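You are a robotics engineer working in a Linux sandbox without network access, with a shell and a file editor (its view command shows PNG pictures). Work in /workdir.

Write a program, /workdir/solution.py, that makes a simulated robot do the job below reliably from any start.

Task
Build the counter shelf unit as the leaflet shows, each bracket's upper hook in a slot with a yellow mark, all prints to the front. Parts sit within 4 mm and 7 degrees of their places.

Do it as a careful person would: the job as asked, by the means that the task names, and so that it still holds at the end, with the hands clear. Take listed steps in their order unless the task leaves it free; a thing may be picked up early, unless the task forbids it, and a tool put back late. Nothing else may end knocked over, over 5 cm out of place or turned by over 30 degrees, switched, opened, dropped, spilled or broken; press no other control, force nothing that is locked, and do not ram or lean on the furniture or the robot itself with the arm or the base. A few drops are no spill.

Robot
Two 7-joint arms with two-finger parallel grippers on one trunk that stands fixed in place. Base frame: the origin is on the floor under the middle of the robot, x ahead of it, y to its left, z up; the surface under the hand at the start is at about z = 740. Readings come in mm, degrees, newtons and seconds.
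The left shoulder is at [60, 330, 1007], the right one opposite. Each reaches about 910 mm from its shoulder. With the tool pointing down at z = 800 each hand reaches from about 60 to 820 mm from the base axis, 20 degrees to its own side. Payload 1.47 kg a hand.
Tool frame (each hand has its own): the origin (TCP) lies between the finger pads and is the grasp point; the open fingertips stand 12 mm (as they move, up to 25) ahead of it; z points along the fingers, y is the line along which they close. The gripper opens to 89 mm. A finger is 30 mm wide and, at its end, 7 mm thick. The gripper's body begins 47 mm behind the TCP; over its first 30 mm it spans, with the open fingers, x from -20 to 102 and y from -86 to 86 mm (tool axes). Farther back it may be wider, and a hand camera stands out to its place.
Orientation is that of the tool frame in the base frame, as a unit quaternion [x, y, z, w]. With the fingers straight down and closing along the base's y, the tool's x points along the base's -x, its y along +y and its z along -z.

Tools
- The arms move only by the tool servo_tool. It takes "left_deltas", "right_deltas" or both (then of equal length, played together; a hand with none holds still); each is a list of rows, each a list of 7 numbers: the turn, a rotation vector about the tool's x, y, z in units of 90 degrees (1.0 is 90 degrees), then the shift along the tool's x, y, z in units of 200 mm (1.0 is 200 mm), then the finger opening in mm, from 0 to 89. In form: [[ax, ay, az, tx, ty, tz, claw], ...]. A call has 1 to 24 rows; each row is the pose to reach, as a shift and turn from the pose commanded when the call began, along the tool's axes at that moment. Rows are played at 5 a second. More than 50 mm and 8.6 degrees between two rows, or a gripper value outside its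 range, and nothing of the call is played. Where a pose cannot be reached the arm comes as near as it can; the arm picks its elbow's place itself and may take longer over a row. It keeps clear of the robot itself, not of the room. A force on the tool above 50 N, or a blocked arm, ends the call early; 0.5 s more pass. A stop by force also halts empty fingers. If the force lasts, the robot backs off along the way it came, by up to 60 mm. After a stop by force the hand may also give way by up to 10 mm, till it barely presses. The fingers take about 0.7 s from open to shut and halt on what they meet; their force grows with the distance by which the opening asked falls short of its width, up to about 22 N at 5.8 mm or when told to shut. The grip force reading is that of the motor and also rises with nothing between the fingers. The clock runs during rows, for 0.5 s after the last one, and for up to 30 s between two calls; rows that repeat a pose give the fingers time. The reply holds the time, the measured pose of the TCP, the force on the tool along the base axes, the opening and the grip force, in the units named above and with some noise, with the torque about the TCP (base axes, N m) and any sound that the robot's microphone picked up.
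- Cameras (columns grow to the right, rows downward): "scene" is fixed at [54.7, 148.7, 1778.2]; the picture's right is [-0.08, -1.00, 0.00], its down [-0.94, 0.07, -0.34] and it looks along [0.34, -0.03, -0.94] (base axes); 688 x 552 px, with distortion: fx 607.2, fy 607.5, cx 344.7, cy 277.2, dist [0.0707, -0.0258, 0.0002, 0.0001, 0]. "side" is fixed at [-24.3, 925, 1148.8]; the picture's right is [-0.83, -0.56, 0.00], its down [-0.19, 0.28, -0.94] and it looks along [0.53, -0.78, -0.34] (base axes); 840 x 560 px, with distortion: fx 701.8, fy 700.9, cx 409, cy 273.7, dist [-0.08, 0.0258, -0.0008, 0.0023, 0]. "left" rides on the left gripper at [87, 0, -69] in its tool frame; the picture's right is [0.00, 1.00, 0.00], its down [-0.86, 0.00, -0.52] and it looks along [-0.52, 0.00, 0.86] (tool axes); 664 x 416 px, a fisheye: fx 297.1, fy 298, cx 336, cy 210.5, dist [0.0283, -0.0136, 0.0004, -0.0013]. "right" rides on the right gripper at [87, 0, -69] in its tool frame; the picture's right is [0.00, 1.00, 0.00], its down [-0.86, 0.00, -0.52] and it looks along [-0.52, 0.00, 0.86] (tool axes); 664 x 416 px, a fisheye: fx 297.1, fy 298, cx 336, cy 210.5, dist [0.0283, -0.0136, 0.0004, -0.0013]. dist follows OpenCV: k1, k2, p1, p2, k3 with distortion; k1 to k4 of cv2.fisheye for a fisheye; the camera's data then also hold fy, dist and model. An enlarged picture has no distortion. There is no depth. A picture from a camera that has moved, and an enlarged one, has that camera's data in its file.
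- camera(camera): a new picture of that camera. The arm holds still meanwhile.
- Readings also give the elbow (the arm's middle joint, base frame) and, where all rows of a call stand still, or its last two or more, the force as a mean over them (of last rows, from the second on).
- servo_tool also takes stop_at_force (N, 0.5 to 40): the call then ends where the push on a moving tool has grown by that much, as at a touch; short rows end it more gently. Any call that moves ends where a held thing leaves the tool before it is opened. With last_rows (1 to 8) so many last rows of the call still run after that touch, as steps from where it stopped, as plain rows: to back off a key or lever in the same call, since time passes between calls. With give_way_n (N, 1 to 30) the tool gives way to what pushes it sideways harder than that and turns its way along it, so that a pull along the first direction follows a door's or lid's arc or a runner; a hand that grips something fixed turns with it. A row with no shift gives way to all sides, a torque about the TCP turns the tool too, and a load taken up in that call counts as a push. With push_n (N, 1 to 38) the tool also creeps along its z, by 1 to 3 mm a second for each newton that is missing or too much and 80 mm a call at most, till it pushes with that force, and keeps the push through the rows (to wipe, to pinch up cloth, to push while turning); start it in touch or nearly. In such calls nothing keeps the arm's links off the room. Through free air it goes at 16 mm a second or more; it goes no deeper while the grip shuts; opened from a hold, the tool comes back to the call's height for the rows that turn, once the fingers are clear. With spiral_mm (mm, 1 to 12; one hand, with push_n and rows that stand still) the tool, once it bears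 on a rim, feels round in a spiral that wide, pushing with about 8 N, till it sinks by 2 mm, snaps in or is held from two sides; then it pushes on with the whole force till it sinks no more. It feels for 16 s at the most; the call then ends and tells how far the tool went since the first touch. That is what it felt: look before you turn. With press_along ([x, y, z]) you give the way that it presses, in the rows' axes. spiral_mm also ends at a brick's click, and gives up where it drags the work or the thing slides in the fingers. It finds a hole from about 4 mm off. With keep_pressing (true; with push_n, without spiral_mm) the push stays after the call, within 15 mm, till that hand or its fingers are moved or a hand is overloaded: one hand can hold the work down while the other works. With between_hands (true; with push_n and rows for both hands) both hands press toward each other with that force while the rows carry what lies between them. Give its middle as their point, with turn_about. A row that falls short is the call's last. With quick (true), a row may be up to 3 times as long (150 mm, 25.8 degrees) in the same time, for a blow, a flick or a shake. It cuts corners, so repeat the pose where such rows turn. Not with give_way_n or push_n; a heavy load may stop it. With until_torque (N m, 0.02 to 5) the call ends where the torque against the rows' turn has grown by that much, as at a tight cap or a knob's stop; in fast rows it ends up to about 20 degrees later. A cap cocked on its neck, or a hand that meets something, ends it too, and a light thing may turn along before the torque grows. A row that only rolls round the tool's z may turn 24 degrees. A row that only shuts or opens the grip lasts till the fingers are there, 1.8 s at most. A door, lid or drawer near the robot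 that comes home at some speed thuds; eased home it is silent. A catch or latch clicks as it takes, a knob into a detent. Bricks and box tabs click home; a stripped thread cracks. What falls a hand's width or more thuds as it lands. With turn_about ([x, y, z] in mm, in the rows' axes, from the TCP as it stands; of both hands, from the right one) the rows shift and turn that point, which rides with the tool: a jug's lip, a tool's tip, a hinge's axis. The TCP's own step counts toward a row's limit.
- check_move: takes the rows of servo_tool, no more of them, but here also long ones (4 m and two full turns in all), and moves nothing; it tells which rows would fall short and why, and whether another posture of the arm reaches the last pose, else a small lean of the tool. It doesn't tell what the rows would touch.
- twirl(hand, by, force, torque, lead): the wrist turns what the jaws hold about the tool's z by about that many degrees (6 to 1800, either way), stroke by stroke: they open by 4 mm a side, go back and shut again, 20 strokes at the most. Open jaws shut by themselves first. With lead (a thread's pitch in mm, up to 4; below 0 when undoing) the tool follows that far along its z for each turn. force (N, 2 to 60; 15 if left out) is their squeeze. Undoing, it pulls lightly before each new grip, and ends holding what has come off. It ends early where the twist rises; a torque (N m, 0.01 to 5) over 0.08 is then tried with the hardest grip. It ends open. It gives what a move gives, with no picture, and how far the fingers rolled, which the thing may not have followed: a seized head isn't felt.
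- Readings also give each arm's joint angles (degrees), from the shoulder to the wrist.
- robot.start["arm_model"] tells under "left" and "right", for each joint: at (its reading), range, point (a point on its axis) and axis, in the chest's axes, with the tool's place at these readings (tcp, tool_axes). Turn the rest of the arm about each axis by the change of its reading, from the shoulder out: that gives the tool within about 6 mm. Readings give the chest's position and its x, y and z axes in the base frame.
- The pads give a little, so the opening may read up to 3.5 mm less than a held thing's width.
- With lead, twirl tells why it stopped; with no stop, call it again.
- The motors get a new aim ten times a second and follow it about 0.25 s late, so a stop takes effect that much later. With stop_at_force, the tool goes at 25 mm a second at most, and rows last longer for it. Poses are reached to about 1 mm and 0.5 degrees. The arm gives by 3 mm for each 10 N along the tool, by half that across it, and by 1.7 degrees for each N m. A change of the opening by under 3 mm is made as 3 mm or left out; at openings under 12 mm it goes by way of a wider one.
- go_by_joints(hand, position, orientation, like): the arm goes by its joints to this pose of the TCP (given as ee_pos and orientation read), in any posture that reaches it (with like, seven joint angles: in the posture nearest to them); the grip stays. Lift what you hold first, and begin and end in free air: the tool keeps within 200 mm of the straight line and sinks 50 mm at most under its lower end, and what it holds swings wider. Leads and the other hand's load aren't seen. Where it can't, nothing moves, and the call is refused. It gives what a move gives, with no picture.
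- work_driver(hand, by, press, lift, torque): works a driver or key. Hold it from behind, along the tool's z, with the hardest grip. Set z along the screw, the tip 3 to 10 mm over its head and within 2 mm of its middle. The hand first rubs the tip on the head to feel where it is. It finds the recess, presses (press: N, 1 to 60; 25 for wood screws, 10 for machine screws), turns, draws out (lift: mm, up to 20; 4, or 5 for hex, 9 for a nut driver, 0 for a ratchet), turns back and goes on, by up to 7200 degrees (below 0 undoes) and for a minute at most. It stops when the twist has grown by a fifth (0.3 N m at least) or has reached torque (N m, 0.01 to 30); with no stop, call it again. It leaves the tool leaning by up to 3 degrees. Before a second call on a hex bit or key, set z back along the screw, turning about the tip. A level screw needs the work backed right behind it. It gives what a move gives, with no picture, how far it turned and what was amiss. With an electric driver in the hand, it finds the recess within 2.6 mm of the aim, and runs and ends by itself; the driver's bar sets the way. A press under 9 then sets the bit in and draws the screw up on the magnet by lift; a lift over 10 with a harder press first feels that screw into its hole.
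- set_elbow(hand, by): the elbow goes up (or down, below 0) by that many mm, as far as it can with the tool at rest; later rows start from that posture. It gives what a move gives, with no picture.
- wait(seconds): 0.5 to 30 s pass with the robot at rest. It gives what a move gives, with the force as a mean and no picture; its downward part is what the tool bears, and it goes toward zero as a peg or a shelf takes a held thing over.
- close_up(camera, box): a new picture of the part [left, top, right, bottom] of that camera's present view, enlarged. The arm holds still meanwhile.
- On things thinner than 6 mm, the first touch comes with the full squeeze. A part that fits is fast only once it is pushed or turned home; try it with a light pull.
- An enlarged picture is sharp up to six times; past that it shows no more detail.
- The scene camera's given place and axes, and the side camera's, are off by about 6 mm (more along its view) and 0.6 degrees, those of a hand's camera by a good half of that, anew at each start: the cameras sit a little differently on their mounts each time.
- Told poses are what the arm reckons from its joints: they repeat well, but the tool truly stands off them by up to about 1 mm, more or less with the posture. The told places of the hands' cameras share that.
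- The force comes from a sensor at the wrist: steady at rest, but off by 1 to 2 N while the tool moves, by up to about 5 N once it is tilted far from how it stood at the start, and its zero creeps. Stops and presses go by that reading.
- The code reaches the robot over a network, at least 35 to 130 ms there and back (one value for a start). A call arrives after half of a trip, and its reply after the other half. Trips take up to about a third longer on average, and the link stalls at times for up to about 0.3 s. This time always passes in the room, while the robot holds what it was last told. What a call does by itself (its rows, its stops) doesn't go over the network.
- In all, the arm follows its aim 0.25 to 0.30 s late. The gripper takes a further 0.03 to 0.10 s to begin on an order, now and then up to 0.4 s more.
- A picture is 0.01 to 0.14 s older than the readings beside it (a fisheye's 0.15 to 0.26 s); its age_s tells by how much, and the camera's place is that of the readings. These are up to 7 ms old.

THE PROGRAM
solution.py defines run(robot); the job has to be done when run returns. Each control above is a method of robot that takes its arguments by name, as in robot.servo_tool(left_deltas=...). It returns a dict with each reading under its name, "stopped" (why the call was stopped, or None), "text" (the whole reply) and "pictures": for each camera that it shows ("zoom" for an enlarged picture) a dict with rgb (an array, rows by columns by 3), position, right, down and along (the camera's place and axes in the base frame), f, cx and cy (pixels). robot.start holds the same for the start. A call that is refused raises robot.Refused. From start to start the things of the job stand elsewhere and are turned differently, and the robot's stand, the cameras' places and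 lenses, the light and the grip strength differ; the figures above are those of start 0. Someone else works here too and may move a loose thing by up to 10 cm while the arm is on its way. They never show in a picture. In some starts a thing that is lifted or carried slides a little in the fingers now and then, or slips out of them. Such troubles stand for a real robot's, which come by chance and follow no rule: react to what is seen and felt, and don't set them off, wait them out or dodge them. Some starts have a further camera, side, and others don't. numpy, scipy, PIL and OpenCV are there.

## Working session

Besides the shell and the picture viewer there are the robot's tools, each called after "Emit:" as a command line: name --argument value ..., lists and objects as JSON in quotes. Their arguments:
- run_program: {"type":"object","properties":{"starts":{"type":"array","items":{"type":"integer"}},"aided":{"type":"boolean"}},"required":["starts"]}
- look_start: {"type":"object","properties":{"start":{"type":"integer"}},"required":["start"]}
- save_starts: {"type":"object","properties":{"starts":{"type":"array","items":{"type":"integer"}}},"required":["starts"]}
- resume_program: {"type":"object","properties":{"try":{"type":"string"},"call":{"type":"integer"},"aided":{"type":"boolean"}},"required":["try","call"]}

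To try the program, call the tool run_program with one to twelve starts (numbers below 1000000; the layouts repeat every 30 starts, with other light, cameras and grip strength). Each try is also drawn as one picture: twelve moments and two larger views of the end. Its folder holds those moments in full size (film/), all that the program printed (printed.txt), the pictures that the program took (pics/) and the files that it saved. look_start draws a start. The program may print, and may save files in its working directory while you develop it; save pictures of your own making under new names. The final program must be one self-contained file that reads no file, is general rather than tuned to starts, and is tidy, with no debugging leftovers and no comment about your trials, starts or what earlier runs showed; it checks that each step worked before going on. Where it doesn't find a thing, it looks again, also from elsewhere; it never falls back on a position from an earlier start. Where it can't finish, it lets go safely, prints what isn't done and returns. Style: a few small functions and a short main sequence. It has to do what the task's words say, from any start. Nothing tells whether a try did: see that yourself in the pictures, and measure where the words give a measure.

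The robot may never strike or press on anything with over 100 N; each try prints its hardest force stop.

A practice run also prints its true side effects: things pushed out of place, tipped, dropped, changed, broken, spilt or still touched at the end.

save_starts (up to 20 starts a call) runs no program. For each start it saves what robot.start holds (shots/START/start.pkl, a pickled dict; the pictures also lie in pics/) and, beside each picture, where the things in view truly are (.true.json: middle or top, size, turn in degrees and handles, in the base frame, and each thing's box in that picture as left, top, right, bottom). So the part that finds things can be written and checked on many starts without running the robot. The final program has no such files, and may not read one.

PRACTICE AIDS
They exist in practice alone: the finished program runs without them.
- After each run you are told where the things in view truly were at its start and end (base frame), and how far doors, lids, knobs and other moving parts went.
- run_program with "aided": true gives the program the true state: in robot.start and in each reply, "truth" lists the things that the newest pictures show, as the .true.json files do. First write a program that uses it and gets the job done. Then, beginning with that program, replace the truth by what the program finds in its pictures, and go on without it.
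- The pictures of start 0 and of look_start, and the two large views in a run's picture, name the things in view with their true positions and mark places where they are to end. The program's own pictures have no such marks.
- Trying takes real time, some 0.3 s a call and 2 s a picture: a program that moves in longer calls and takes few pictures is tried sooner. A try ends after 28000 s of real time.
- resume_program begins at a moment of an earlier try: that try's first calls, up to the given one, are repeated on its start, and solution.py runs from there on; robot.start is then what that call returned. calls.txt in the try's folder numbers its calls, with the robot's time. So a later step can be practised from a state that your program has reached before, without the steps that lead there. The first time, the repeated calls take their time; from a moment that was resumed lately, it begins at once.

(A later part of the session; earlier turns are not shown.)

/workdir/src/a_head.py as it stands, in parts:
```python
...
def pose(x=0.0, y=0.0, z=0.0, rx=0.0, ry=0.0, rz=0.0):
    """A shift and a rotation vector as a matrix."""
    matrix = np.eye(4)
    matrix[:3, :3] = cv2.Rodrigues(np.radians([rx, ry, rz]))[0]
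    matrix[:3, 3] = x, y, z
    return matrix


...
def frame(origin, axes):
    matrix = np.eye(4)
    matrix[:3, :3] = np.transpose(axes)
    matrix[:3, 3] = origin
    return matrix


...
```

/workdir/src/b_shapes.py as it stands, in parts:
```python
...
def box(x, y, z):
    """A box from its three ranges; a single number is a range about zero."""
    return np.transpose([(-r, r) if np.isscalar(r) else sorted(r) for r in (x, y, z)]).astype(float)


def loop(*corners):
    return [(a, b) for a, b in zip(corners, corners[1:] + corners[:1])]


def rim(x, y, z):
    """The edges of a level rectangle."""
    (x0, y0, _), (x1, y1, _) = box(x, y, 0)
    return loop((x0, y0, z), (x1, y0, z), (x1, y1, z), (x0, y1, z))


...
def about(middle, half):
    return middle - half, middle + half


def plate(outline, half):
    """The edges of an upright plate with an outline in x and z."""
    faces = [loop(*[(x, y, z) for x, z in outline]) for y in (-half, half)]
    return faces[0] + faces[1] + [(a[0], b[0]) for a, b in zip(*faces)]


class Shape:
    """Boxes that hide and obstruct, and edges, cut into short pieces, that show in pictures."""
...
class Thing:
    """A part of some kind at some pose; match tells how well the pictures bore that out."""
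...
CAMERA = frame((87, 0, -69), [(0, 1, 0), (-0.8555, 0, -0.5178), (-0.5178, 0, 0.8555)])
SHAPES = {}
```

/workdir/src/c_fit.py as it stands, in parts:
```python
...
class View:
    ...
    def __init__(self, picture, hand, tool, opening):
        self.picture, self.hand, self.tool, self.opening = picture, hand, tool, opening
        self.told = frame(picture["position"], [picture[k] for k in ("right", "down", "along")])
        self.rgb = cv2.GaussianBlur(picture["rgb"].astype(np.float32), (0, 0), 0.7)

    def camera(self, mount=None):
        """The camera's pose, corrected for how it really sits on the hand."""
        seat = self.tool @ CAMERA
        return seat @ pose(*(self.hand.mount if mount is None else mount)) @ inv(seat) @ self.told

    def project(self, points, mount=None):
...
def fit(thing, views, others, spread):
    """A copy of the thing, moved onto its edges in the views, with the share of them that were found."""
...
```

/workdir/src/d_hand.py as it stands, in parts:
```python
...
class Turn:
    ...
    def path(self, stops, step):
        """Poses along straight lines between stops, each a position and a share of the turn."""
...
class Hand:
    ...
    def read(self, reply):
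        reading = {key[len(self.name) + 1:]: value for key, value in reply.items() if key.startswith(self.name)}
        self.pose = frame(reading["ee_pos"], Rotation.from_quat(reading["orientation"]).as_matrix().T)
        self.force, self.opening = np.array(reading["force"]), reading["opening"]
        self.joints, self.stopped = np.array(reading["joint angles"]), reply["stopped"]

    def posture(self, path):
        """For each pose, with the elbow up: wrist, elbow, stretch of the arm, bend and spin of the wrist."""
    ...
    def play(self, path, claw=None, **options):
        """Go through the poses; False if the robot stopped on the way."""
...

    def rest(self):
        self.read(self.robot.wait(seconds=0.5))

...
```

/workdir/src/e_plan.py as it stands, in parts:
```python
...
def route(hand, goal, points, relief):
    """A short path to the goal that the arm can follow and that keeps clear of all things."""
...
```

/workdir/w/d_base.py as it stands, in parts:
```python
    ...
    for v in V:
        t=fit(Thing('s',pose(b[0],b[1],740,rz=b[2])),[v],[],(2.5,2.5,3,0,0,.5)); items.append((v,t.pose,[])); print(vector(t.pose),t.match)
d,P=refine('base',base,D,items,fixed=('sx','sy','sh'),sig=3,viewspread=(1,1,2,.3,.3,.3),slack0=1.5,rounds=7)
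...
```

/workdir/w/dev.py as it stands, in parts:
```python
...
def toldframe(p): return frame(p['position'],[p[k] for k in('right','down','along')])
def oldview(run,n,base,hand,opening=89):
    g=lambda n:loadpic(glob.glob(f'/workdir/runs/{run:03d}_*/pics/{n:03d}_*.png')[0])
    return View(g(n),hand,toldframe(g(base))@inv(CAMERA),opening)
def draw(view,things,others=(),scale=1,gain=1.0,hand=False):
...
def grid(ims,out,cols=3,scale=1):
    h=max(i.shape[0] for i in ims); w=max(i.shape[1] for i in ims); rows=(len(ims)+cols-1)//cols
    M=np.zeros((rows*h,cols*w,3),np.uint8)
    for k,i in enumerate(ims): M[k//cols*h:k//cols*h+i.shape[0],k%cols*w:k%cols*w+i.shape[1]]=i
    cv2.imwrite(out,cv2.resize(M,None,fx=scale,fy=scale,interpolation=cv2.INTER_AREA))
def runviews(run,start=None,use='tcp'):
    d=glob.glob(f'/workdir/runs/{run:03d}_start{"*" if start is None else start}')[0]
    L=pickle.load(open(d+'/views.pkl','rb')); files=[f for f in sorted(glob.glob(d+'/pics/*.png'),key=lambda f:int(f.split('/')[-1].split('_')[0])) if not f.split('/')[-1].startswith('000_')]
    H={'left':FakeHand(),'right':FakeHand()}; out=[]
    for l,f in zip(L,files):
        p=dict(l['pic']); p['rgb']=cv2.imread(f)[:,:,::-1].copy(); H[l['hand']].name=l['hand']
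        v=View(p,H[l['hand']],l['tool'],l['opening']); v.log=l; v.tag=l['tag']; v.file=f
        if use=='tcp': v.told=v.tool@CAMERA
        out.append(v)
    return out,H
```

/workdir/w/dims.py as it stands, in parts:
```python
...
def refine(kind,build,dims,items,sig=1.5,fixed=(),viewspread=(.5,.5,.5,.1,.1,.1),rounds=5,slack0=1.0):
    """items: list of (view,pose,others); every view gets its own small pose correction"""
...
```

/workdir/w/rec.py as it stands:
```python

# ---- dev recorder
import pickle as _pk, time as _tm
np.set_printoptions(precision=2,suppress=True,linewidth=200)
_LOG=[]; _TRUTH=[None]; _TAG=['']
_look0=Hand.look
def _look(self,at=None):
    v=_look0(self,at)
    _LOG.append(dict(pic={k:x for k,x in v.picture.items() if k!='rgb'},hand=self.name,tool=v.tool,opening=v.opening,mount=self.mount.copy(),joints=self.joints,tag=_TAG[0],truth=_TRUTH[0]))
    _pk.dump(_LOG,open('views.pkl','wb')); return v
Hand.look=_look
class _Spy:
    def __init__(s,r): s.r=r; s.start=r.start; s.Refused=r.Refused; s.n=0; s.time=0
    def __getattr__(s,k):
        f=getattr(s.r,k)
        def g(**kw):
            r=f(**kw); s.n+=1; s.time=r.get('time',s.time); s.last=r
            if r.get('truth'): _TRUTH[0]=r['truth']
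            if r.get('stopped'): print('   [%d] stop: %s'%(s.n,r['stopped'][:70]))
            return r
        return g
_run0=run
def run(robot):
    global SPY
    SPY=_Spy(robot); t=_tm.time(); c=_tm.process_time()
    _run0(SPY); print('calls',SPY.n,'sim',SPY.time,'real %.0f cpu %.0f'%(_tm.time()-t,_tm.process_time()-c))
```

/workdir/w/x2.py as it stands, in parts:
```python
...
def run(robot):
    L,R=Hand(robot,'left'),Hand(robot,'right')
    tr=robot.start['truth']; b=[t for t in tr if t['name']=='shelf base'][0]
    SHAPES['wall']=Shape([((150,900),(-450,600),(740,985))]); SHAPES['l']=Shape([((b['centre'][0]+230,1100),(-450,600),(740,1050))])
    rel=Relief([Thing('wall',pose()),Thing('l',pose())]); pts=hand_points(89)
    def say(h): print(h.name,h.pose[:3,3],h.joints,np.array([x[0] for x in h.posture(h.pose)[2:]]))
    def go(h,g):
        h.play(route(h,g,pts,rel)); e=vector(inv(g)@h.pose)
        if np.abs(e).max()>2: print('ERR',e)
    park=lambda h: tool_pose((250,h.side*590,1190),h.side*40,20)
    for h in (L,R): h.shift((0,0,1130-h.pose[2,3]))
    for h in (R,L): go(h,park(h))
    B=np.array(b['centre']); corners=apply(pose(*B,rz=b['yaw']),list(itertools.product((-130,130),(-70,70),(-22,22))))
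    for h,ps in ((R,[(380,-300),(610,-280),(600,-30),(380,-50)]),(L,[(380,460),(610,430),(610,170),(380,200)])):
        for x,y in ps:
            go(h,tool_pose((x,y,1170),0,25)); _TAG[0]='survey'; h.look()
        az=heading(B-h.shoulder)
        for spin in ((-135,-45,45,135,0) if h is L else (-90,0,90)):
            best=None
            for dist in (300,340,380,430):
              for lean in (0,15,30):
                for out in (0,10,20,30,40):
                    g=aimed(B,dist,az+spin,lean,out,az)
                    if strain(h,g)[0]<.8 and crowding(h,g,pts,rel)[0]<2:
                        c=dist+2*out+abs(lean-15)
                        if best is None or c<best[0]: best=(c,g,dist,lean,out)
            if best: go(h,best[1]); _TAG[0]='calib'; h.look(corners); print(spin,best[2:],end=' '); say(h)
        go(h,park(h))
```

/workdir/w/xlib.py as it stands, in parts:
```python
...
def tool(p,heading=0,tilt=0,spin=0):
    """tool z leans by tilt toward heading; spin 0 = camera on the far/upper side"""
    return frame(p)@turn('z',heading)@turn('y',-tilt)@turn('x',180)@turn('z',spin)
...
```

View /workdir/w/m1.png

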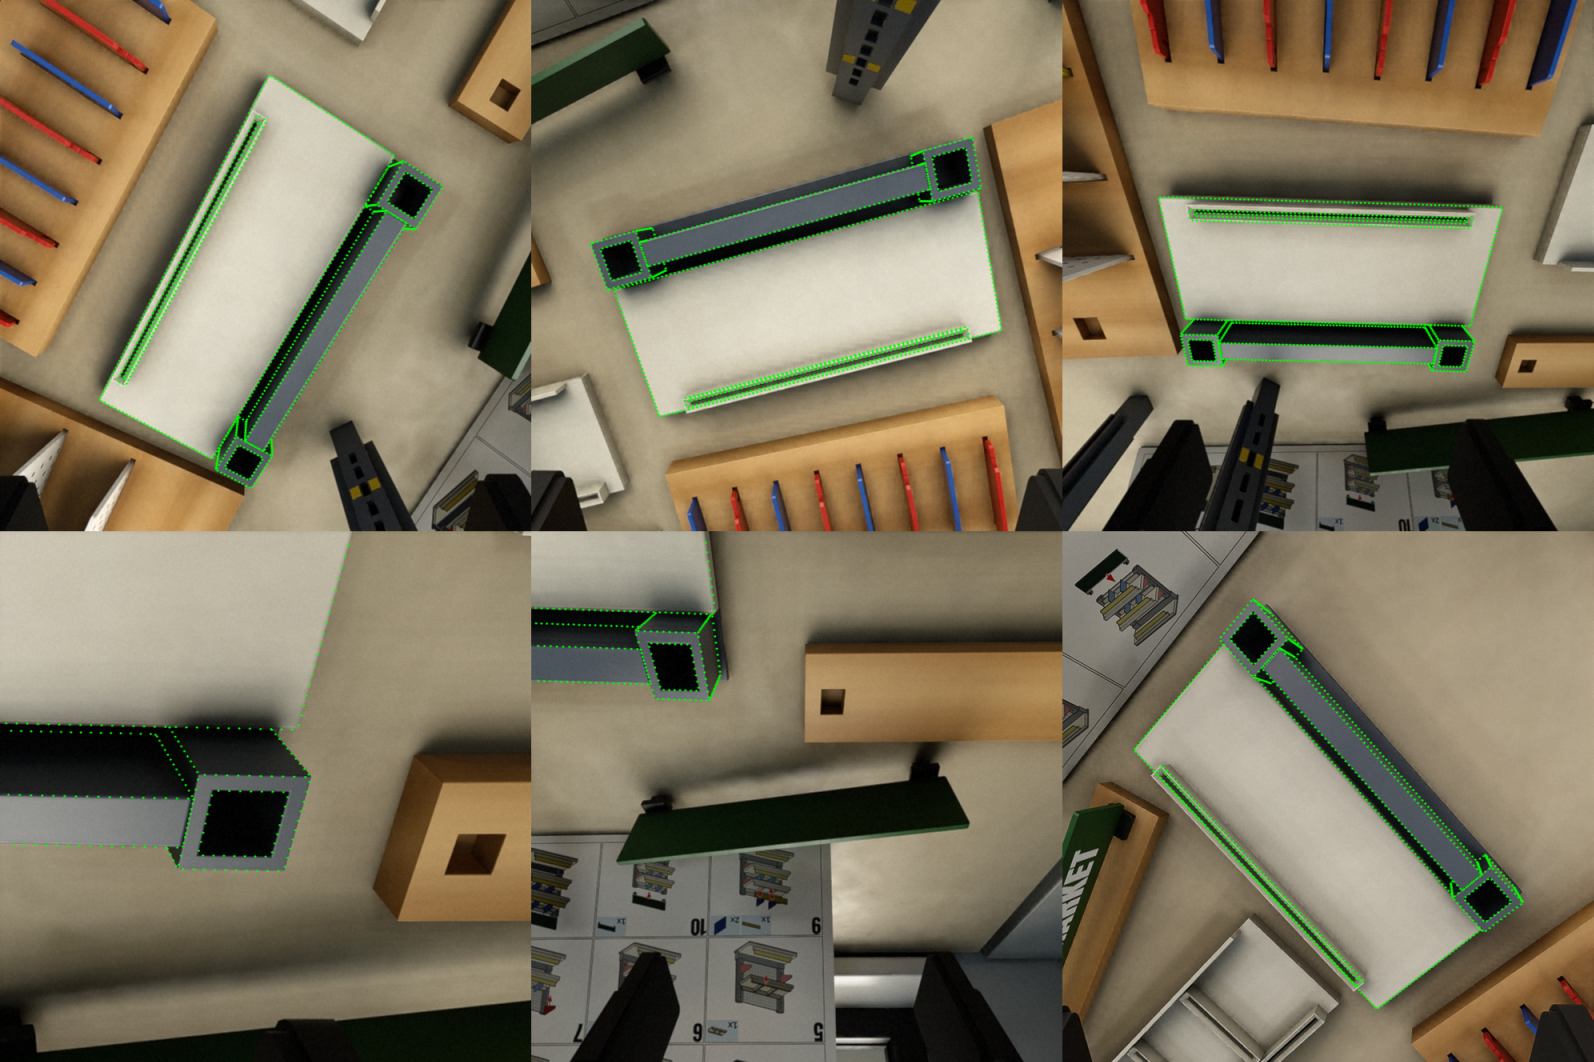

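```bash
cd /workdir/w && sed -i "s/def base(W=124.3.*/def base(W=124.6,yf=-63.5,yd=31.7,hd=19,sx=105,sy=49,so=14.85,si=10.2,sh=43,rw=7.8,ry=49,rh=43,cy=-55,cl=99.5,cw=4.8,ch=38,sl=96.5,sw=1.8,sz=34):/; s/print(vector(t.pose),t.match)/pass/" d_base.py && cat >> d_base.py <<'E'
V,H=runviews(13,2); v=oldview(6,8,5,H['left']); t=fit(Thing('base',P[8]),[v],[],(.3,.3,.3,.05,.05,.05)); print(t.match)
grid([draw(v,[t]),draw(items[8][0],[Thing('base',P[8])]),draw(items[2][0],[Thing('base',P[2])])],'/workdir/w/m1.png',3,.9)
E
python3 d_base.py
```

```text
W=124.58(0.14) yf=-63.46(0.13) yd=31.63(0.09) hd=19.15(0.38) so=14.83(0.04) si=10.15(0.06) rw=7.71(0.05) ry=49.04(0.07) rh=43.35(0.33) cy=-55.87(0.10) cl=99.85(0.25) cw=5.34(0.05) ch=34.77(0.48) sl=95.53(0.40) sw=1.60(0.05) sz=32.31(0.48)
match [0.76 0.69 0.64 0.68 0.73 0.73 0.67 0.74 0.62 0.69 0.61 0.78 0.72 0.76 0.77 0.79 0.69 0.72 0.78]
0.6510839567305922
```

View /workdir/w/m1.png

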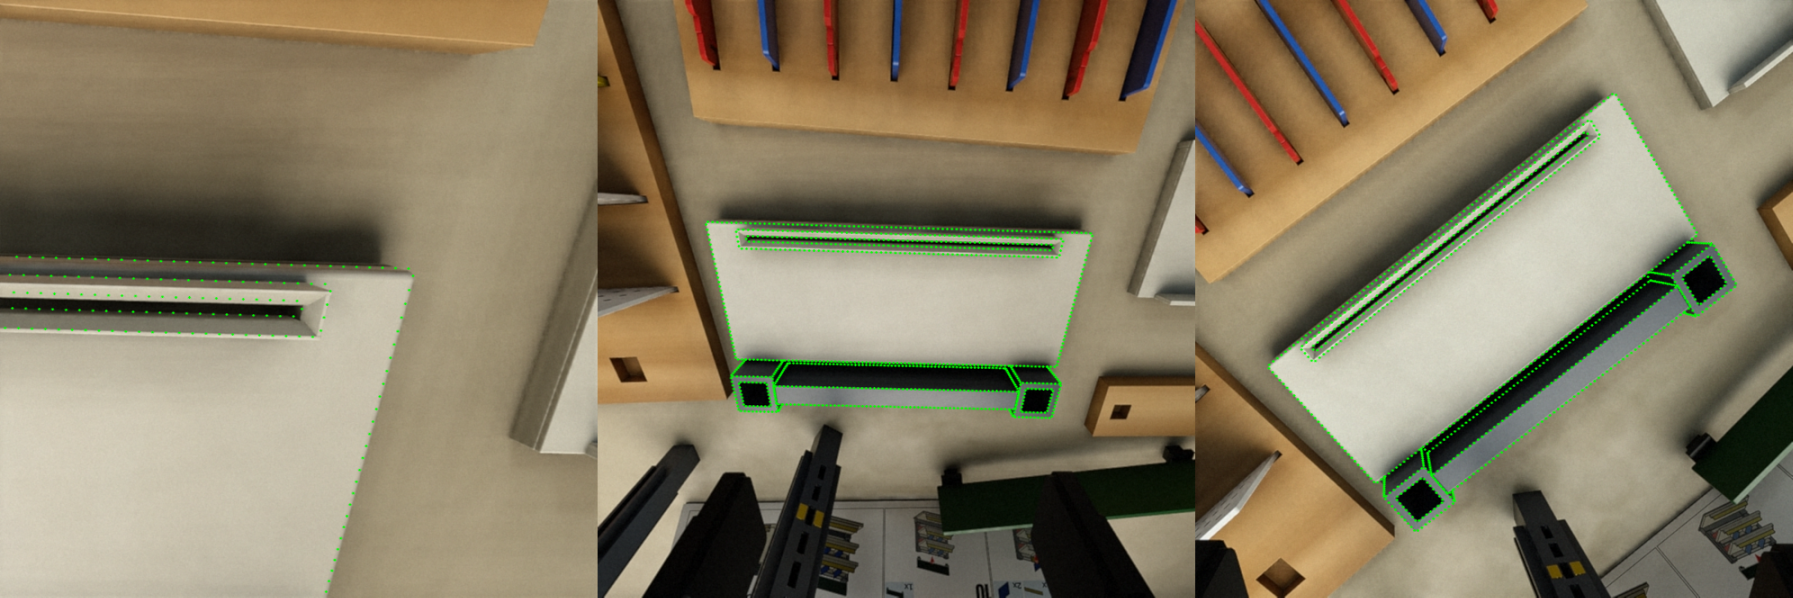

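```bash
cd /workdir
python3 - <<'E'
s=open('/workdir/src/b_shapes.py').read()
s=s[:s.index('SHAPES = {}')]+'''POST, POST_TOP, FLOOR = 105.0, 232.0, 3.0       # sockets from the middle, an upright's length, a socket's floor
SLOTS = 60.0 + 22.0 * np.arange(8)              # the slots' middles over an upright's foot
SIDES = (-1, 1)
BRACKET = [(-87.5, 0), (-7.5, 0), (-5.3, -2.2), (-5.3, -6), (0, -6), (0, -7), (7, -7), (9, -9), (9, -19.3),
           (3.5, -19.3), (3.5, -13.8), (0, -13.8), (0, -29), (7, -29), (9, -31), (9, -41.3), (3.5, -41.3),
           (3.5, -35.8), (0, -35.8), (0, -41.8), (-12, -41.8), (-87.5, -12)]


def channel(x, y, floor):
    """Boxes and edges of a funnel-mouthed channel with the given outer ranges."""
    (x0, y0, _), (x1, y1, _) = box(x, y, 0)
    mouth = floor + 16
    slot = rim((x0 + 3.6, x1 - 3.6), (y0 + 3.6, y1 - 3.6), mouth - 3.5)
    walls = [(x, (y0, y0 + 1)), (x, (y1 - 1, y1)), ((x0, x0 + 1), y), ((x1 - 1, x1), y)]
    return [(x, y, (floor, mouth - 3.5))] + [(*wall, (floor, mouth)) for wall in walls], rim(x, y, mouth) + slot


def base_shape():
    boxes, edges = channel(99.8, about(-104.9, 5.3), 19)
    blocks = [(90, 7.7, (FLOOR, 43))] + [(about(s * POST, 14.85), 14.85, (FLOOR, 43)) for s in SIDES]
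    edges += rim(124.6, (-112.5, -17.4), 19) + [e for s in SIDES for e in rim(about(s * POST, 10.2), 10.2, 43)]
    return Shape(blocks, boxes + [(124.6, (-112.5, -17.4), (0, 19)), (125, (-114, 16), (0, FLOOR))], edges)


def upright_shape():
    lips = [((s * 10, s * 17), (t * 2.4, t * 5), (40, POST_TOP)) for s in SIDES for t in SIDES]
    slots = [e for z in SLOTS for e in loop(*[(x, -10, z + h) for x, h in ((-2.5, -8), (2.5, -8), (2.5, 8), (-2.5, 8))])]
    return Shape([(10, 10, (0, POST_TOP)), *lips], edges=rim(7.35, 7.35, POST_TOP) + slots, piece=4.0)


def shelf_shape():
    boxes, edges = [], []
    for x, y in [(99.8, about(-40, 5.3))] + [(about(s * 35, 5.3), (-34.6, 41)) for s in SIDES]:
        boxes, edges = (a + b for a, b in zip((boxes, edges), channel(x, y, 14.5)))
    return Shape([(111.5, 46, (0, 14.5)), (100, (42.7, 45.2), (14.5, 34))], boxes, edges)


def header_shape():
    feet = [(about(s * POST, r), r, z) for s in SIDES for r, z in ((10, (12, 17)), (6.5, (0, 12)))]
    return Shape([(120, 2, (17, 72)), *feet])


SHAPES = {
    "base": base_shape(), "upright": upright_shape(), "shelf": shelf_shape(), "header": header_shape(),
    "fence": Shape([(95, 1.5, (0, 30))]), "panel": Shape([(93.5, 1.5, (0, 97))]), "divider": Shape([(33, 1.5, (0, 40))], piece=2.0),
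    "bracket": Shape(edges=plate(BRACKET, 1.5), piece=2.0, boxes=[
        ((x, -5.3), 1.5, (z, 0)) for x, z in ((-87.5, -12), (-68, -19.5), (-49, -27), (-30, -34.5))]
        + [((-12, 0), 1.5, (-41.8, -6)), ((0, 9), 1.5, (-19.3, -7)), ((0, 9), 1.5, (-41.3, -29))]),
}
'''
open('/workdir/src/b_shapes.py','w').write(s)
s=open('/workdir/src/c_fit.py').read()
s=s.replace('''        self.told = frame(picture["position"], [picture[k] for k in ("right", "down", "along")])
''','')
s=s.replace('''        seat = self.tool @ CAMERA
        return seat @ pose(*(self.hand.mount if mount is None else mount)) @ inv(seat) @ self.told
''','''        return self.tool @ CAMERA @ pose(*(self.hand.mount if mount is None else mount))
''')
open('/workdir/src/c_fit.py','w').write(s)
s=open('/workdir/src/d_hand.py').read()
s=s.replace('''        self.joints, self.stopped = np.array(reading["joint angles"]), reply["stopped"]
''','''        self.joints, self.elbow, self.stopped = reading["joint angles"], reading["elbow"], reply["stopped"]
''')
s=s.replace('''    def rest(self):''','''    def raise_elbow(self):
        _, elbow, _, _, spin = self.posture(self.pose)
        if elbow[0, 2] - self.elbow[2] > 35 and abs(spin[0]) < 155:
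            self.read(self.robot.set_elbow(hand=self.name, by=float(elbow[0, 2] - self.elbow[2])))

    def rest(self):''')
open('/workdir/src/d_hand.py','w').write(s)
s=open('/workdir/w/dev.py').read()
s=s.replace("        if use=='tcp': v.told=v.tool@CAMERA\n","        if use=='cam': v.tool=toldframe(p)@inv(CAMERA)\n")
open('/workdir/w/dev.py','w').write(s)
s=open('/workdir/w/x2.py').read()
s=s.replace("h.play(route(h,g,pts,rel)); e=","h.play(route(h,g,pts,rel)); h.raise_elbow(); e=").replace(">2: print",">5: print").replace("; print(spin,best[2:],end=' '); say(h)","").replace("(-135,-45,45,135,0)","(-135,-45,45,135)")
s+="    _pk.dump(tr,open('truth.pkl','wb'))\n"
open('/workdir/w/x2.py','w').write(s)
E
./b.sh x2
```

```text
630 solution.py
```

Emit:
run_program --starts '[30,33,37,43,44,48,51,52,53,58]' --aided true

```text
start 30: the program ran to its end; ended at 93 s after 55 calls; force stops 0; side effects: none; picture: runs/015_start30/film.png
truly, at the start (base frame, mm): shelf base middle [544.0, 154.0, 761.0], turned 8.0 degrees; slotted upright middle [651.0, -86.0, 856.0], turned 101.0 degrees; back panel middle [418.0, -147.0, 794.0], turned -90.0 degrees; slotted upright middle [655.0, -214.0, 856.0], turned -4.0 degrees; back panel middle [473.0, -147.0, 794.0], turned -90.0 degrees; shelf bracket middle [303.0, 199.0, 765.0], turned -95.0 degrees; shelf divider middle [318.0, 230.0, 764.0], turned -5.0 degrees; shelf bracket middle [298.0, 137.0, 765.0], turned -95.0 degrees; shelf divider middle [313.0, 168.0, 764.0], turned -5.0 degrees; metal shelf middle [292.0, 381.0, 757.0], turned -94.0 degrees; price fence middle [322.0, -147.0, 761.0], turned -90.0 degrees; shelf bracket middle [293.0, 76.0, 765.0], turned -95.0 degrees; shelf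 divider middle [308.0, 106.0, 764.0], turned -5.0 degrees; shelf bracket middle [288.0, 14.0, 765.0], turned -95.0 degrees; shelf divider middle [303.0, 44.0, 764.0], turned -5.0 degrees; metal shelf middle [460.0, 406.0, 757.0], turned -91.0 degrees
truly, at the end (base frame, mm): shelf base middle [544.0, 154.0, 761.0], turned 8.0 degrees; slotted upright middle [651.0, -86.0, 856.0], turned 101.0 degrees; back panel middle [418.0, -147.0, 794.0], turned -90.0 degrees; slotted upright middle [655.0, -214.0, 856.0], turned -4.0 degrees; back panel middle [473.0, -147.0, 794.0], turned -90.0 degrees; shelf bracket middle [303.0, 199.0, 765.0], turned -95.0 degrees; shelf divider middle [318.0, 230.0, 764.0], turned -5.0 degrees; shelf bracket middle [298.0, 137.0, 765.0], turned -95.0 degrees; shelf divider middle [313.0, 168.0, 764.0], turned -5.0 degrees; metal shelf middle [292.0, 381.0, 757.0], turned -94.0 degrees; price fence middle [322.0, -147.0, 761.0], turned -90.0 degrees; shelf bracket middle [293.0, 76.0, 765.0], turned -95.0 degrees; shelf divider middle [308.0, 106.0, 764.0], turned -5.0 degrees; shelf bracket middle [288.0, 14.0, 765.0], turned -95.0 degrees; shelf divider middle [303.0, 44.0, 764.0], turned -5.0 degrees; metal shelf middle [460.0, 406.0, 757.0], turned -91.0 degrees
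calls 55 sim 92.8 real 61 cpu 2

start 33: the program ran to its end; ended at 97 s after 53 calls; force stops 0; side effects: none; picture: runs/015_start33/film.png
truly, at the start (base frame, mm): shelf base middle [581.0, 69.0, 761.0], turned -6.0 degrees; slotted upright middle [674.0, -49.0, 856.0], turned 19.0 degrees; back panel middle [467.0, -147.0, 794.0], turned -90.0 degrees; slotted upright middle [290.0, -128.0, 856.0], turned -107.0 degrees; back panel middle [522.0, -147.0, 794.0], turned -90.0 degrees; shelf bracket middle [362.0, 197.0, 765.0], turned -90.0 degrees; shelf divider middle [375.0, 229.0, 764.0], turned 0.0 degrees; shelf bracket middle [362.0, 135.0, 765.0], turned -90.0 degrees; shelf divider middle [375.0, 167.0, 764.0], turned 0.0 degrees; metal shelf middle [349.0, 385.0, 757.0], turned -93.0 degrees; price fence middle [372.0, -147.0, 761.0], turned -90.0 degrees; shelf bracket middle [362.0, 73.0, 765.0], turned -90.0 degrees; shelf divider middle [375.0, 105.0, 764.0], turned 0.0 degrees; shelf bracket middle [362.0, 11.0, 765.0], turned -90.0 degrees; shelf divider middle [375.0, 43.0, 764.0], turned 0.0 degrees; metal shelf middle [481.0, 398.0, 757.0], turned -98.0 degrees
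truly, at the end (base frame, mm): shelf base middle [581.0, 69.0, 761.0], turned -6.0 degrees; slotted upright middle [674.0, -49.0, 856.0], turned 19.0 degrees; back panel middle [467.0, -147.0, 794.0], turned -90.0 degrees; slotted upright middle [290.0, -128.0, 856.0], turned -107.0 degrees; back panel middle [522.0, -147.0, 794.0], turned -90.0 degrees; shelf bracket middle [362.0, 197.0, 765.0], turned -90.0 degrees; shelf divider middle [375.0, 229.0, 764.0], turned 0.0 degrees; shelf bracket middle [362.0, 135.0, 765.0], turned -90.0 degrees; shelf divider middle [375.0, 167.0, 764.0], turned 0.0 degrees; metal shelf middle [349.0, 385.0, 757.0], turned -93.0 degrees; price fence middle [372.0, -147.0, 761.0], turned -90.0 degrees; shelf bracket middle [362.0, 73.0, 765.0], turned -90.0 degrees; shelf divider middle [375.0, 105.0, 764.0], turned 0.0 degrees; shelf bracket middle [362.0, 11.0, 765.0], turned -90.0 degrees; shelf divider middle [375.0, 43.0, 764.0], turned 0.0 degrees; metal shelf middle [481.0, 398.0, 757.0], turned -98.0 degrees
calls 53 sim 96.8 real 63 cpu 2

start 37: the program ran to its end; ended at 93 s after 55 calls; force stops 0; side effects: none; picture: runs/015_start37/film.png
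truly, at the start (base frame, mm): shelf base middle [540.0, 141.0, 761.0], turned 6.0 degrees; slotted upright middle [622.0, -74.0, 856.0], turned -156.0 degrees; back panel middle [403.0, -94.0, 794.0], turned -90.0 degrees; slotted upright middle [659.0, -176.0, 856.0], turned -119.0 degrees; back panel middle [458.0, -94.0, 794.0], turned -90.0 degrees; shelf bracket middle [305.0, 275.0, 765.0], turned -94.0 degrees; shelf divider middle [320.0, 305.0, 764.0], turned -4.0 degrees; shelf bracket middle [301.0, 213.0, 765.0], turned -94.0 degrees; shelf divider middle [316.0, 244.0, 764.0], turned -4.0 degrees; metal shelf middle [301.0, 457.0, 757.0], turned 99.0 degrees; price fence middle [308.0, -93.0, 761.0], turned -90.0 degrees; shelf bracket middle [297.0, 151.0, 765.0], turned -94.0 degrees; shelf divider middle [312.0, 182.0, 764.0], turned -4.0 degrees; shelf bracket middle [293.0, 89.0, 765.0], turned -94.0 degrees; shelf divider middle [308.0, 120.0, 764.0], turned -4.0 degrees; metal shelf middle [451.0, 455.0, 757.0], turned -93.0 degrees
truly, at the end (base frame, mm): shelf base middle [540.0, 141.0, 761.0], turned 6.0 degrees; slotted upright middle [622.0, -74.0, 856.0], turned -156.0 degrees; back panel middle [403.0, -94.0, 794.0], turned -90.0 degrees; slotted upright middle [659.0, -176.0, 856.0], turned -119.0 degrees; back panel middle [458.0, -94.0, 794.0], turned -90.0 degrees; shelf bracket middle [305.0, 275.0, 765.0], turned -94.0 degrees; shelf divider middle [320.0, 305.0, 764.0], turned -4.0 degrees; shelf bracket middle [301.0, 213.0, 765.0], turned -94.0 degrees; shelf divider middle [316.0, 244.0, 764.0], turned -4.0 degrees; metal shelf middle [301.0, 457.0, 757.0], turned 99.0 degrees; price fence middle [308.0, -93.0, 761.0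], turned -90.0 degrees; shelf bracket middle [297.0, 151.0, 765.0], turned -94.0 degrees; shelf divider middle [312.0, 182.0, 764.0], turned -4.0 degrees; shelf bracket middle [293.0, 89.0, 765.0], turned -94.0 degrees; shelf divider middle [308.0, 120.0, 764.0], turned -4.0 degrees; metal shelf middle [451.0, 455.0, 757.0], turned -93.0 degrees
calls 55 sim 93.3 real 64 cpu 2

start 43: the program ran to its end; ended at 92 s after 55 calls; force stops 0; side effects: none; picture: runs/015_start43/film.png
truly, at the start (base frame, mm): shelf base middle [532.0, 80.0, 761.0], turned 3.0 degrees; slotted upright middle [622.0, -70.0, 856.0], turned 61.0 degrees; back panel middle [424.0, -153.0, 794.0], turned -90.0 degrees; slotted upright middle [242.0, -142.0, 856.0], turned -57.0 degrees; back panel middle [479.0, -153.0, 794.0], turned -90.0 degrees; shelf bracket middle [293.0, 186.0, 765.0], turned -89.0 degrees; shelf divider middle [305.0, 217.0, 764.0], turned 1.0 degrees; shelf bracket middle [294.0, 124.0, 765.0], turned -89.0 degrees; shelf divider middle [307.0, 156.0, 764.0], turned 1.0 degrees; metal shelf middle [304.0, 407.0, 757.0], turned -83.0 degrees; price fence middle [329.0, -153.0, 761.0], turned -90.0 degrees; shelf bracket middle [295.0, 62.0, 765.0], turned -89.0 degrees; shelf divider middle [308.0, 94.0, 764.0], turned 1.0 degrees; shelf bracket middle [297.0, 0.0, 765.0], turned -89.0 degrees; shelf divider middle [309.0, 32.0, 764.0], turned 1.0 degrees; metal shelf middle [430.0, 408.0, 757.0], turned -88.0 degrees
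truly, at the end (base frame, mm): shelf base middle [532.0, 80.0, 761.0], turned 3.0 degrees; slotted upright middle [622.0, -70.0, 856.0], turned 61.0 degrees; back panel middle [424.0, -153.0, 794.0], turned -90.0 degrees; slotted upright middle [242.0, -142.0, 856.0], turned -57.0 degrees; back panel middle [479.0, -153.0, 794.0], turned -90.0 degrees; shelf bracket middle [293.0, 186.0, 765.0], turned -89.0 degrees; shelf divider middle [305.0, 217.0, 764.0], turned 1.0 degrees; shelf bracket middle [294.0, 124.0, 765.0], turned -89.0 degrees; shelf divider middle [307.0, 156.0, 764.0], turned 1.0 degrees; metal shelf middle [304.0, 407.0, 757.0], turned -83.0 degrees; price fence middle [329.0, -153.0, 761.0], turned -90.0 degrees; shelf bracket middle [295.0, 62.0, 765.0], turned -89.0 degrees; shelf divider middle [308.0, 94.0, 764.0], turned 1.0 degrees; shelf bracket middle [297.0, 0.0, 765.0], turned -89.0 degrees; shelf divider middle [309.0, 32.0, 764.0], turned 1.0 degrees; metal shelf middle [430.0, 408.0, 757.0], turned -88.0 degrees
calls 55 sim 92.3 real 61 cpu 2

start 44: the program ran to its end; ended at 95 s after 57 calls; force stops 0; side effects: none; picture: runs/015_start44/film.png
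truly, at the start (base frame, mm): shelf base middle [537.0, 68.0, 761.0], turned -92.0 degrees; slotted upright middle [670.0, -155.0, 856.0], turned 73.0 degrees; back panel middle [463.0, -193.0, 794.0], turned -86.0 degrees; slotted upright middle [692.0, 89.0, 856.0], turned -11.0 degrees; back panel middle [518.0, -189.0, 794.0], turned -86.0 degrees; shelf bracket middle [376.0, 167.0, 765.0], turned -91.0 degrees; shelf divider middle [389.0, 198.0, 764.0], turned -1.0 degrees; shelf bracket middle [375.0, 105.0, 765.0], turned -91.0 degrees; shelf divider middle [388.0, 136.0, 764.0], turned -1.0 degrees; metal shelf middle [356.0, 351.0, 757.0], turned -91.0 degrees; price fence middle [368.0, -199.0, 761.0], turned -86.0 degrees; shelf bracket middle [374.0, 43.0, 765.0], turned -91.0 degrees; shelf divider middle [388.0, 74.0, 764.0], turned -1.0 degrees; shelf bracket middle [373.0, -19.0, 765.0], turned -91.0 degrees; shelf divider middle [387.0, 12.0, 764.0], turned -1.0 degrees; metal shelf middle [467.0, 348.0, 757.0], turned -90.0 degrees
truly, at the end (base frame, mm): shelf base middle [537.0, 68.0, 761.0], turned -92.0 degrees; slotted upright middle [670.0, -155.0, 856.0], turned 73.0 degrees; back panel middle [463.0, -193.0, 794.0], turned -86.0 degrees; slotted upright middle [692.0, 89.0, 856.0], turned -11.0 degrees; back panel middle [518.0, -189.0, 794.0], turned -86.0 degrees; shelf bracket middle [376.0, 167.0, 765.0], turned -91.0 degrees; shelf divider middle [389.0, 198.0, 764.0], turned -1.0 degrees; shelf bracket middle [375.0, 105.0, 765.0], turned -91.0 degrees; shelf divider middle [388.0, 136.0, 764.0], turned -1.0 degrees; metal shelf middle [356.0, 351.0, 757.0], turned -91.0 degrees; price fence middle [368.0, -199.0, 761.0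], turned -86.0 degrees; shelf bracket middle [374.0, 43.0, 765.0], turned -91.0 degrees; shelf divider middle [388.0, 74.0, 764.0], turned -1.0 degrees; shelf bracket middle [373.0, -19.0, 765.0], turned -91.0 degrees; shelf divider middle [387.0, 12.0, 764.0], turned -1.0 degrees; metal shelf middle [467.0, 348.0, 757.0], turned -90.0 degrees
calls 57 sim 94.7 real 61 cpu 2

start 48: the program ran to its end; ended at 96 s after 57 calls; force stops 0; side effects: none; picture: runs/015_start48/film.png
truly, at the start (base frame, mm): shelf base middle [585.0, 178.0, 761.0], turned -35.0 degrees; slotted upright middle [707.0, -36.0, 856.0], turned -58.0 degrees; back panel middle [468.0, -97.0, 794.0], turned -90.0 degrees; slotted upright middle [658.0, -36.0, 856.0], turned 114.0 degrees; back panel middle [523.0, -97.0, 794.0], turned -90.0 degrees; shelf bracket middle [343.0, 236.0, 765.0], turned -86.0 degrees; shelf divider middle [354.0, 268.0, 764.0], turned 4.0 degrees; shelf bracket middle [347.0, 174.0, 765.0], turned -86.0 degrees; shelf divider middle [358.0, 206.0, 764.0], turned 4.0 degrees; metal shelf middle [364.0, 439.0, 757.0], turned -88.0 degrees; price fence middle [372.0, -97.0, 761.0], turned -90.0 degrees; shelf bracket middle [351.0, 112.0, 765.0], turned -86.0 degrees; shelf divider middle [362.0, 144.0, 764.0], turned 4.0 degrees; shelf bracket middle [355.0, 50.0, 765.0], turned -86.0 degrees; shelf divider middle [366.0, 83.0, 764.0], turned 4.0 degrees; metal shelf middle [486.0, 439.0, 757.0], turned -86.0 degrees
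truly, at the end (base frame, mm): shelf base middle [585.0, 178.0, 761.0], turned -35.0 degrees; slotted upright middle [707.0, -36.0, 856.0], turned -58.0 degrees; back panel middle [468.0, -97.0, 794.0], turned -90.0 degrees; slotted upright middle [658.0, -36.0, 856.0], turned 114.0 degrees; back panel middle [523.0, -97.0, 794.0], turned -90.0 degrees; shelf bracket middle [343.0, 236.0, 765.0], turned -86.0 degrees; shelf divider middle [354.0, 268.0, 764.0], turned 4.0 degrees; shelf bracket middle [347.0, 174.0, 765.0], turned -86.0 degrees; shelf divider middle [358.0, 206.0, 764.0], turned 4.0 degrees; metal shelf middle [364.0, 439.0, 757.0], turned -88.0 degrees; price fence middle [372.0, -97.0, 761.0], turned -90.0 degrees; shelf bracket middle [351.0, 112.0, 765.0], turned -86.0 degrees; shelf divider middle [362.0, 144.0, 764.0], turned 4.0 degrees; shelf bracket middle [355.0, 50.0, 765.0], turned -86.0 degrees; shelf divider middle [366.0, 83.0, 764.0], turned 4.0 degrees; metal shelf middle [486.0, 439.0, 757.0], turned -86.0 degrees
calls 57 sim 96.0 real 62 cpu 2

start 51: the program ran to its end; ended at 91 s after 54 calls; force stops 0; side effects: none; picture: runs/015_start51/film.png
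truly, at the start (base frame, mm): shelf base middle [535.0, 103.0, 761.0], turned -179.0 degrees; slotted upright middle [625.0, -118.0, 856.0], turned 95.0 degrees; back panel middle [421.0, -187.0, 794.0], turned -86.0 degrees; slotted upright middle [562.0, -36.0, 856.0], turned 76.0 degrees; back panel middle [475.0, -183.0, 794.0], turned -86.0 degrees; shelf bracket middle [295.0, 171.0, 765.0], turned -91.0 degrees; shelf divider middle [309.0, 202.0, 764.0], turned -1.0 degrees; shelf bracket middle [294.0, 109.0, 765.0], turned -91.0 degrees; shelf divider middle [308.0, 140.0, 764.0], turned -1.0 degrees; metal shelf middle [313.0, 356.0, 757.0], turned -91.0 degrees; price fence middle [325.0, -195.0, 761.0], turned -86.0 degrees; shelf bracket middle [293.0, 47.0, 765.0], turned -91.0 degrees; shelf divider middle [306.0, 78.0, 764.0], turned -1.0 degrees; shelf bracket middle [291.0, -15.0, 765.0], turned -91.0 degrees; shelf divider middle [305.0, 16.0, 764.0], turned -1.0 degrees; metal shelf middle [431.0, 356.0, 757.0], turned -86.0 degrees
truly, at the end (base frame, mm): shelf base middle [535.0, 103.0, 761.0], turned -179.0 degrees; slotted upright middle [625.0, -118.0, 856.0], turned 95.0 degrees; back panel middle [421.0, -187.0, 794.0], turned -86.0 degrees; slotted upright middle [562.0, -36.0, 856.0], turned 76.0 degrees; back panel middle [475.0, -183.0, 794.0], turned -86.0 degrees; shelf bracket middle [295.0, 171.0, 765.0], turned -91.0 degrees; shelf divider middle [309.0, 202.0, 764.0], turned -1.0 degrees; shelf bracket middle [294.0, 109.0, 765.0], turned -91.0 degrees; shelf divider middle [308.0, 140.0, 764.0], turned -1.0 degrees; metal shelf middle [313.0, 356.0, 757.0], turned -91.0 degrees; price fence middle [325.0, -195.0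, 761.0], turned -86.0 degrees; shelf bracket middle [293.0, 47.0, 765.0], turned -91.0 degrees; shelf divider middle [306.0, 78.0, 764.0], turned -1.0 degrees; shelf bracket middle [291.0, -15.0, 765.0], turned -91.0 degrees; shelf divider middle [305.0, 16.0, 764.0], turned -1.0 degrees; metal shelf middle [431.0, 356.0, 757.0], turned -86.0 degrees
calls 54 sim 90.6 real 62 cpu 2

start 52: the program ran to its end; ended at 94 s after 56 calls; force stops 0; side effects: none; picture: runs/015_start52/film.png
truly, at the start (base frame, mm): shelf base middle [544.0, 214.0, 761.0], turned 62.0 degrees; slotted upright middle [659.0, 12.0, 856.0], turned -73.0 degrees; back panel middle [417.0, -47.0, 794.0], turned -90.0 degrees; slotted upright middle [602.0, -58.0, 856.0], turned 133.0 degrees; back panel middle [472.0, -47.0, 794.0], turned -90.0 degrees; shelf bracket middle [294.0, 295.0, 765.0], turned -86.0 degrees; shelf divider middle [305.0, 327.0, 764.0], turned 4.0 degrees; shelf bracket middle [298.0, 233.0, 765.0], turned -86.0 degrees; shelf divider middle [309.0, 266.0, 764.0], turned 4.0 degrees; metal shelf middle [309.0, 486.0, 757.0], turned -82.0 degrees; price fence middle [322.0, -47.0, 761.0], turned -90.0 degrees; shelf bracket middle [302.0, 171.0, 765.0], turned -86.0 degrees; shelf divider middle [313.0, 204.0, 764.0], turned 4.0 degrees; shelf bracket middle [306.0, 110.0, 765.0], turned -86.0 degrees; shelf divider middle [317.0, 142.0, 764.0], turned 4.0 degrees; metal shelf middle [463.0, 508.0, 757.0], turned -89.0 degrees
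truly, at the end (base frame, mm): shelf base middle [544.0, 214.0, 761.0], turned 62.0 degrees; slotted upright middle [659.0, 12.0, 856.0], turned -73.0 degrees; back panel middle [417.0, -47.0, 794.0], turned -90.0 degrees; slotted upright middle [602.0, -58.0, 856.0], turned 133.0 degrees; back panel middle [472.0, -47.0, 794.0], turned -90.0 degrees; shelf bracket middle [294.0, 295.0, 765.0], turned -86.0 degrees; shelf divider middle [305.0, 327.0, 764.0], turned 4.0 degrees; shelf bracket middle [298.0, 233.0, 765.0], turned -86.0 degrees; shelf divider middle [309.0, 266.0, 764.0], turned 4.0 degrees; metal shelf middle [309.0, 486.0, 757.0], turned -82.0 degrees; price fence middle [322.0, -47.0, 761.0], turned -90.0 degrees; shelf bracket middle [302.0, 171.0, 765.0], turned -86.0 degrees; shelf divider middle [313.0, 204.0, 764.0], turned 4.0 degrees; shelf bracket middle [306.0, 110.0, 765.0], turned -86.0 degrees; shelf divider middle [317.0, 142.0, 764.0], turned 4.0 degrees; metal shelf middle [463.0, 508.0, 757.0], turned -89.0 degrees
calls 56 sim 93.7 real 64 cpu 2

start 53: the program ran to its end; ended at 98 s after 57 calls; force stops 0; side effects: none; picture: runs/015_start53/film.png
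truly, at the start (base frame, mm): shelf base middle [610.0, 66.0, 761.0], turned -76.0 degrees; slotted upright middle [818.0, -182.0, 856.0], turned 105.0 degrees; back panel middle [480.0, -200.0, 794.0], turned -91.0 degrees; slotted upright middle [737.0, -195.0, 856.0], turned 48.0 degrees; back panel middle [535.0, -201.0, 794.0], turned -91.0 degrees; shelf bracket middle [389.0, 135.0, 765.0], turned -101.0 degrees; shelf divider middle [408.0, 163.0, 764.0], turned -11.0 degrees; shelf bracket middle [377.0, 74.0, 765.0], turned -101.0 degrees; shelf divider middle [396.0, 103.0, 764.0], turned -11.0 degrees; metal shelf middle [356.0, 335.0, 757.0], turned -82.0 degrees; price fence middle [385.0, -199.0, 761.0], turned -91.0 degrees; shelf bracket middle [365.0, 13.0, 765.0], turned -101.0 degrees; shelf divider middle [384.0, 42.0, 764.0], turned -11.0 degrees; shelf bracket middle [353.0, -47.0, 765.0], turned -101.0 degrees; shelf divider middle [372.0, -19.0, 764.0], turned -11.0 degrees; metal shelf middle [484.0, 342.0, 757.0], turned -92.0 degrees
truly, at the end (base frame, mm): shelf base middle [610.0, 66.0, 761.0], turned -76.0 degrees; slotted upright middle [818.0, -182.0, 856.0], turned 105.0 degrees; back panel middle [480.0, -200.0, 794.0], turned -91.0 degrees; slotted upright middle [737.0, -195.0, 856.0], turned 48.0 degrees; back panel middle [535.0, -201.0, 794.0], turned -91.0 degrees; shelf bracket middle [389.0, 135.0, 765.0], turned -101.0 degrees; shelf divider middle [408.0, 163.0, 764.0], turned -11.0 degrees; shelf bracket middle [377.0, 74.0, 765.0], turned -101.0 degrees; shelf divider middle [396.0, 103.0, 764.0], turned -11.0 degrees; metal shelf middle [356.0, 335.0, 757.0], turned -82.0 degrees; price fence middle [385.0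, -199.0, 761.0], turned -91.0 degrees; shelf bracket middle [365.0, 13.0, 765.0], turned -101.0 degrees; shelf divider middle [384.0, 42.0, 764.0], turned -11.0 degrees; shelf bracket middle [353.0, -47.0, 765.0], turned -101.0 degrees; shelf divider middle [372.0, -19.0, 764.0], turned -11.0 degrees; metal shelf middle [484.0, 342.0, 757.0], turned -92.0 degrees
calls 57 sim 97.7 real 63 cpu 2

start 58: the program ran to its end; ended at 97 s after 55 calls; force stops 0; side effects: none; picture: runs/015_start58/film.png
truly, at the start (base frame, mm): shelf base middle [710.0, 114.0, 761.0], turned -83.0 degrees; slotted upright middle [827.0, 130.0, 856.0], turned -97.0 degrees; back panel middle [617.0, -147.0, 794.0], turned -90.0 degrees; slotted upright middle [854.0, -179.0, 856.0], turned -32.0 degrees; back panel middle [672.0, -147.0, 794.0], turned -90.0 degrees; shelf bracket middle [501.0, 212.0, 765.0], turned -88.0 degrees; shelf divider middle [513.0, 244.0, 764.0], turned 2.0 degrees; shelf bracket middle [503.0, 150.0, 765.0], turned -88.0 degrees; shelf divider middle [515.0, 182.0, 764.0], turned 2.0 degrees; metal shelf middle [507.0, 406.0, 757.0], turned -89.0 degrees; price fence middle [522.0, -147.0, 761.0], turned -90.0 degrees; shelf bracket middle [506.0, 88.0, 765.0], turned -88.0 degrees; shelf divider middle [518.0, 120.0, 764.0], turned 2.0 degrees; shelf bracket middle [508.0, 26.0, 765.0], turned -88.0 degrees; shelf divider middle [520.0, 58.0, 764.0], turned 2.0 degrees; metal shelf middle [668.0, 397.0, 757.0], turned -94.0 degrees
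truly, at the end (base frame, mm): shelf base middle [710.0, 114.0, 761.0], turned -83.0 degrees; slotted upright middle [827.0, 130.0, 856.0], turned -97.0 degrees; back panel middle [617.0, -147.0, 794.0], turned -90.0 degrees; slotted upright middle [854.0, -179.0, 856.0], turned -32.0 degrees; back panel middle [672.0, -147.0, 794.0], turned -90.0 degrees; shelf bracket middle [501.0, 212.0, 765.0], turned -88.0 degrees; shelf divider middle [513.0, 244.0, 764.0], turned 2.0 degrees; shelf bracket middle [503.0, 150.0, 765.0], turned -88.0 degrees; shelf divider middle [515.0, 182.0, 764.0], turned 2.0 degrees; metal shelf middle [507.0, 406.0, 757.0], turned -89.0 degrees; price fence middle [522.0, -147.0, 761.0], turned -90.0 degrees; shelf bracket middle [506.0, 88.0, 765.0], turned -88.0 degrees; shelf divider middle [518.0, 120.0, 764.0], turned 2.0 degrees; shelf bracket middle [508.0, 26.0, 765.0], turned -88.0 degrees; shelf divider middle [520.0, 58.0, 764.0], turned 2.0 degrees; metal shelf middle [668.0, 397.0, 757.0], turned -94.0 degrees
calls 55 sim 97.0 real 63 cpu 2
```

```bash
cd /workdir && python3 - <<'E'
import sys; sys.path.insert(0,'w')
from dev import *
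ims=[]
for s in (30,33,37,43,44,48,51,52,53,58):
    V,H=runviews(15,s); V=[v for v in V if v.tag=='survey']; ims.append(V[5].picture['rgb'][:330,60:620,::-1])
grid(ims,'w/m1.png',3,1)
E
```

```text
(no output)
```

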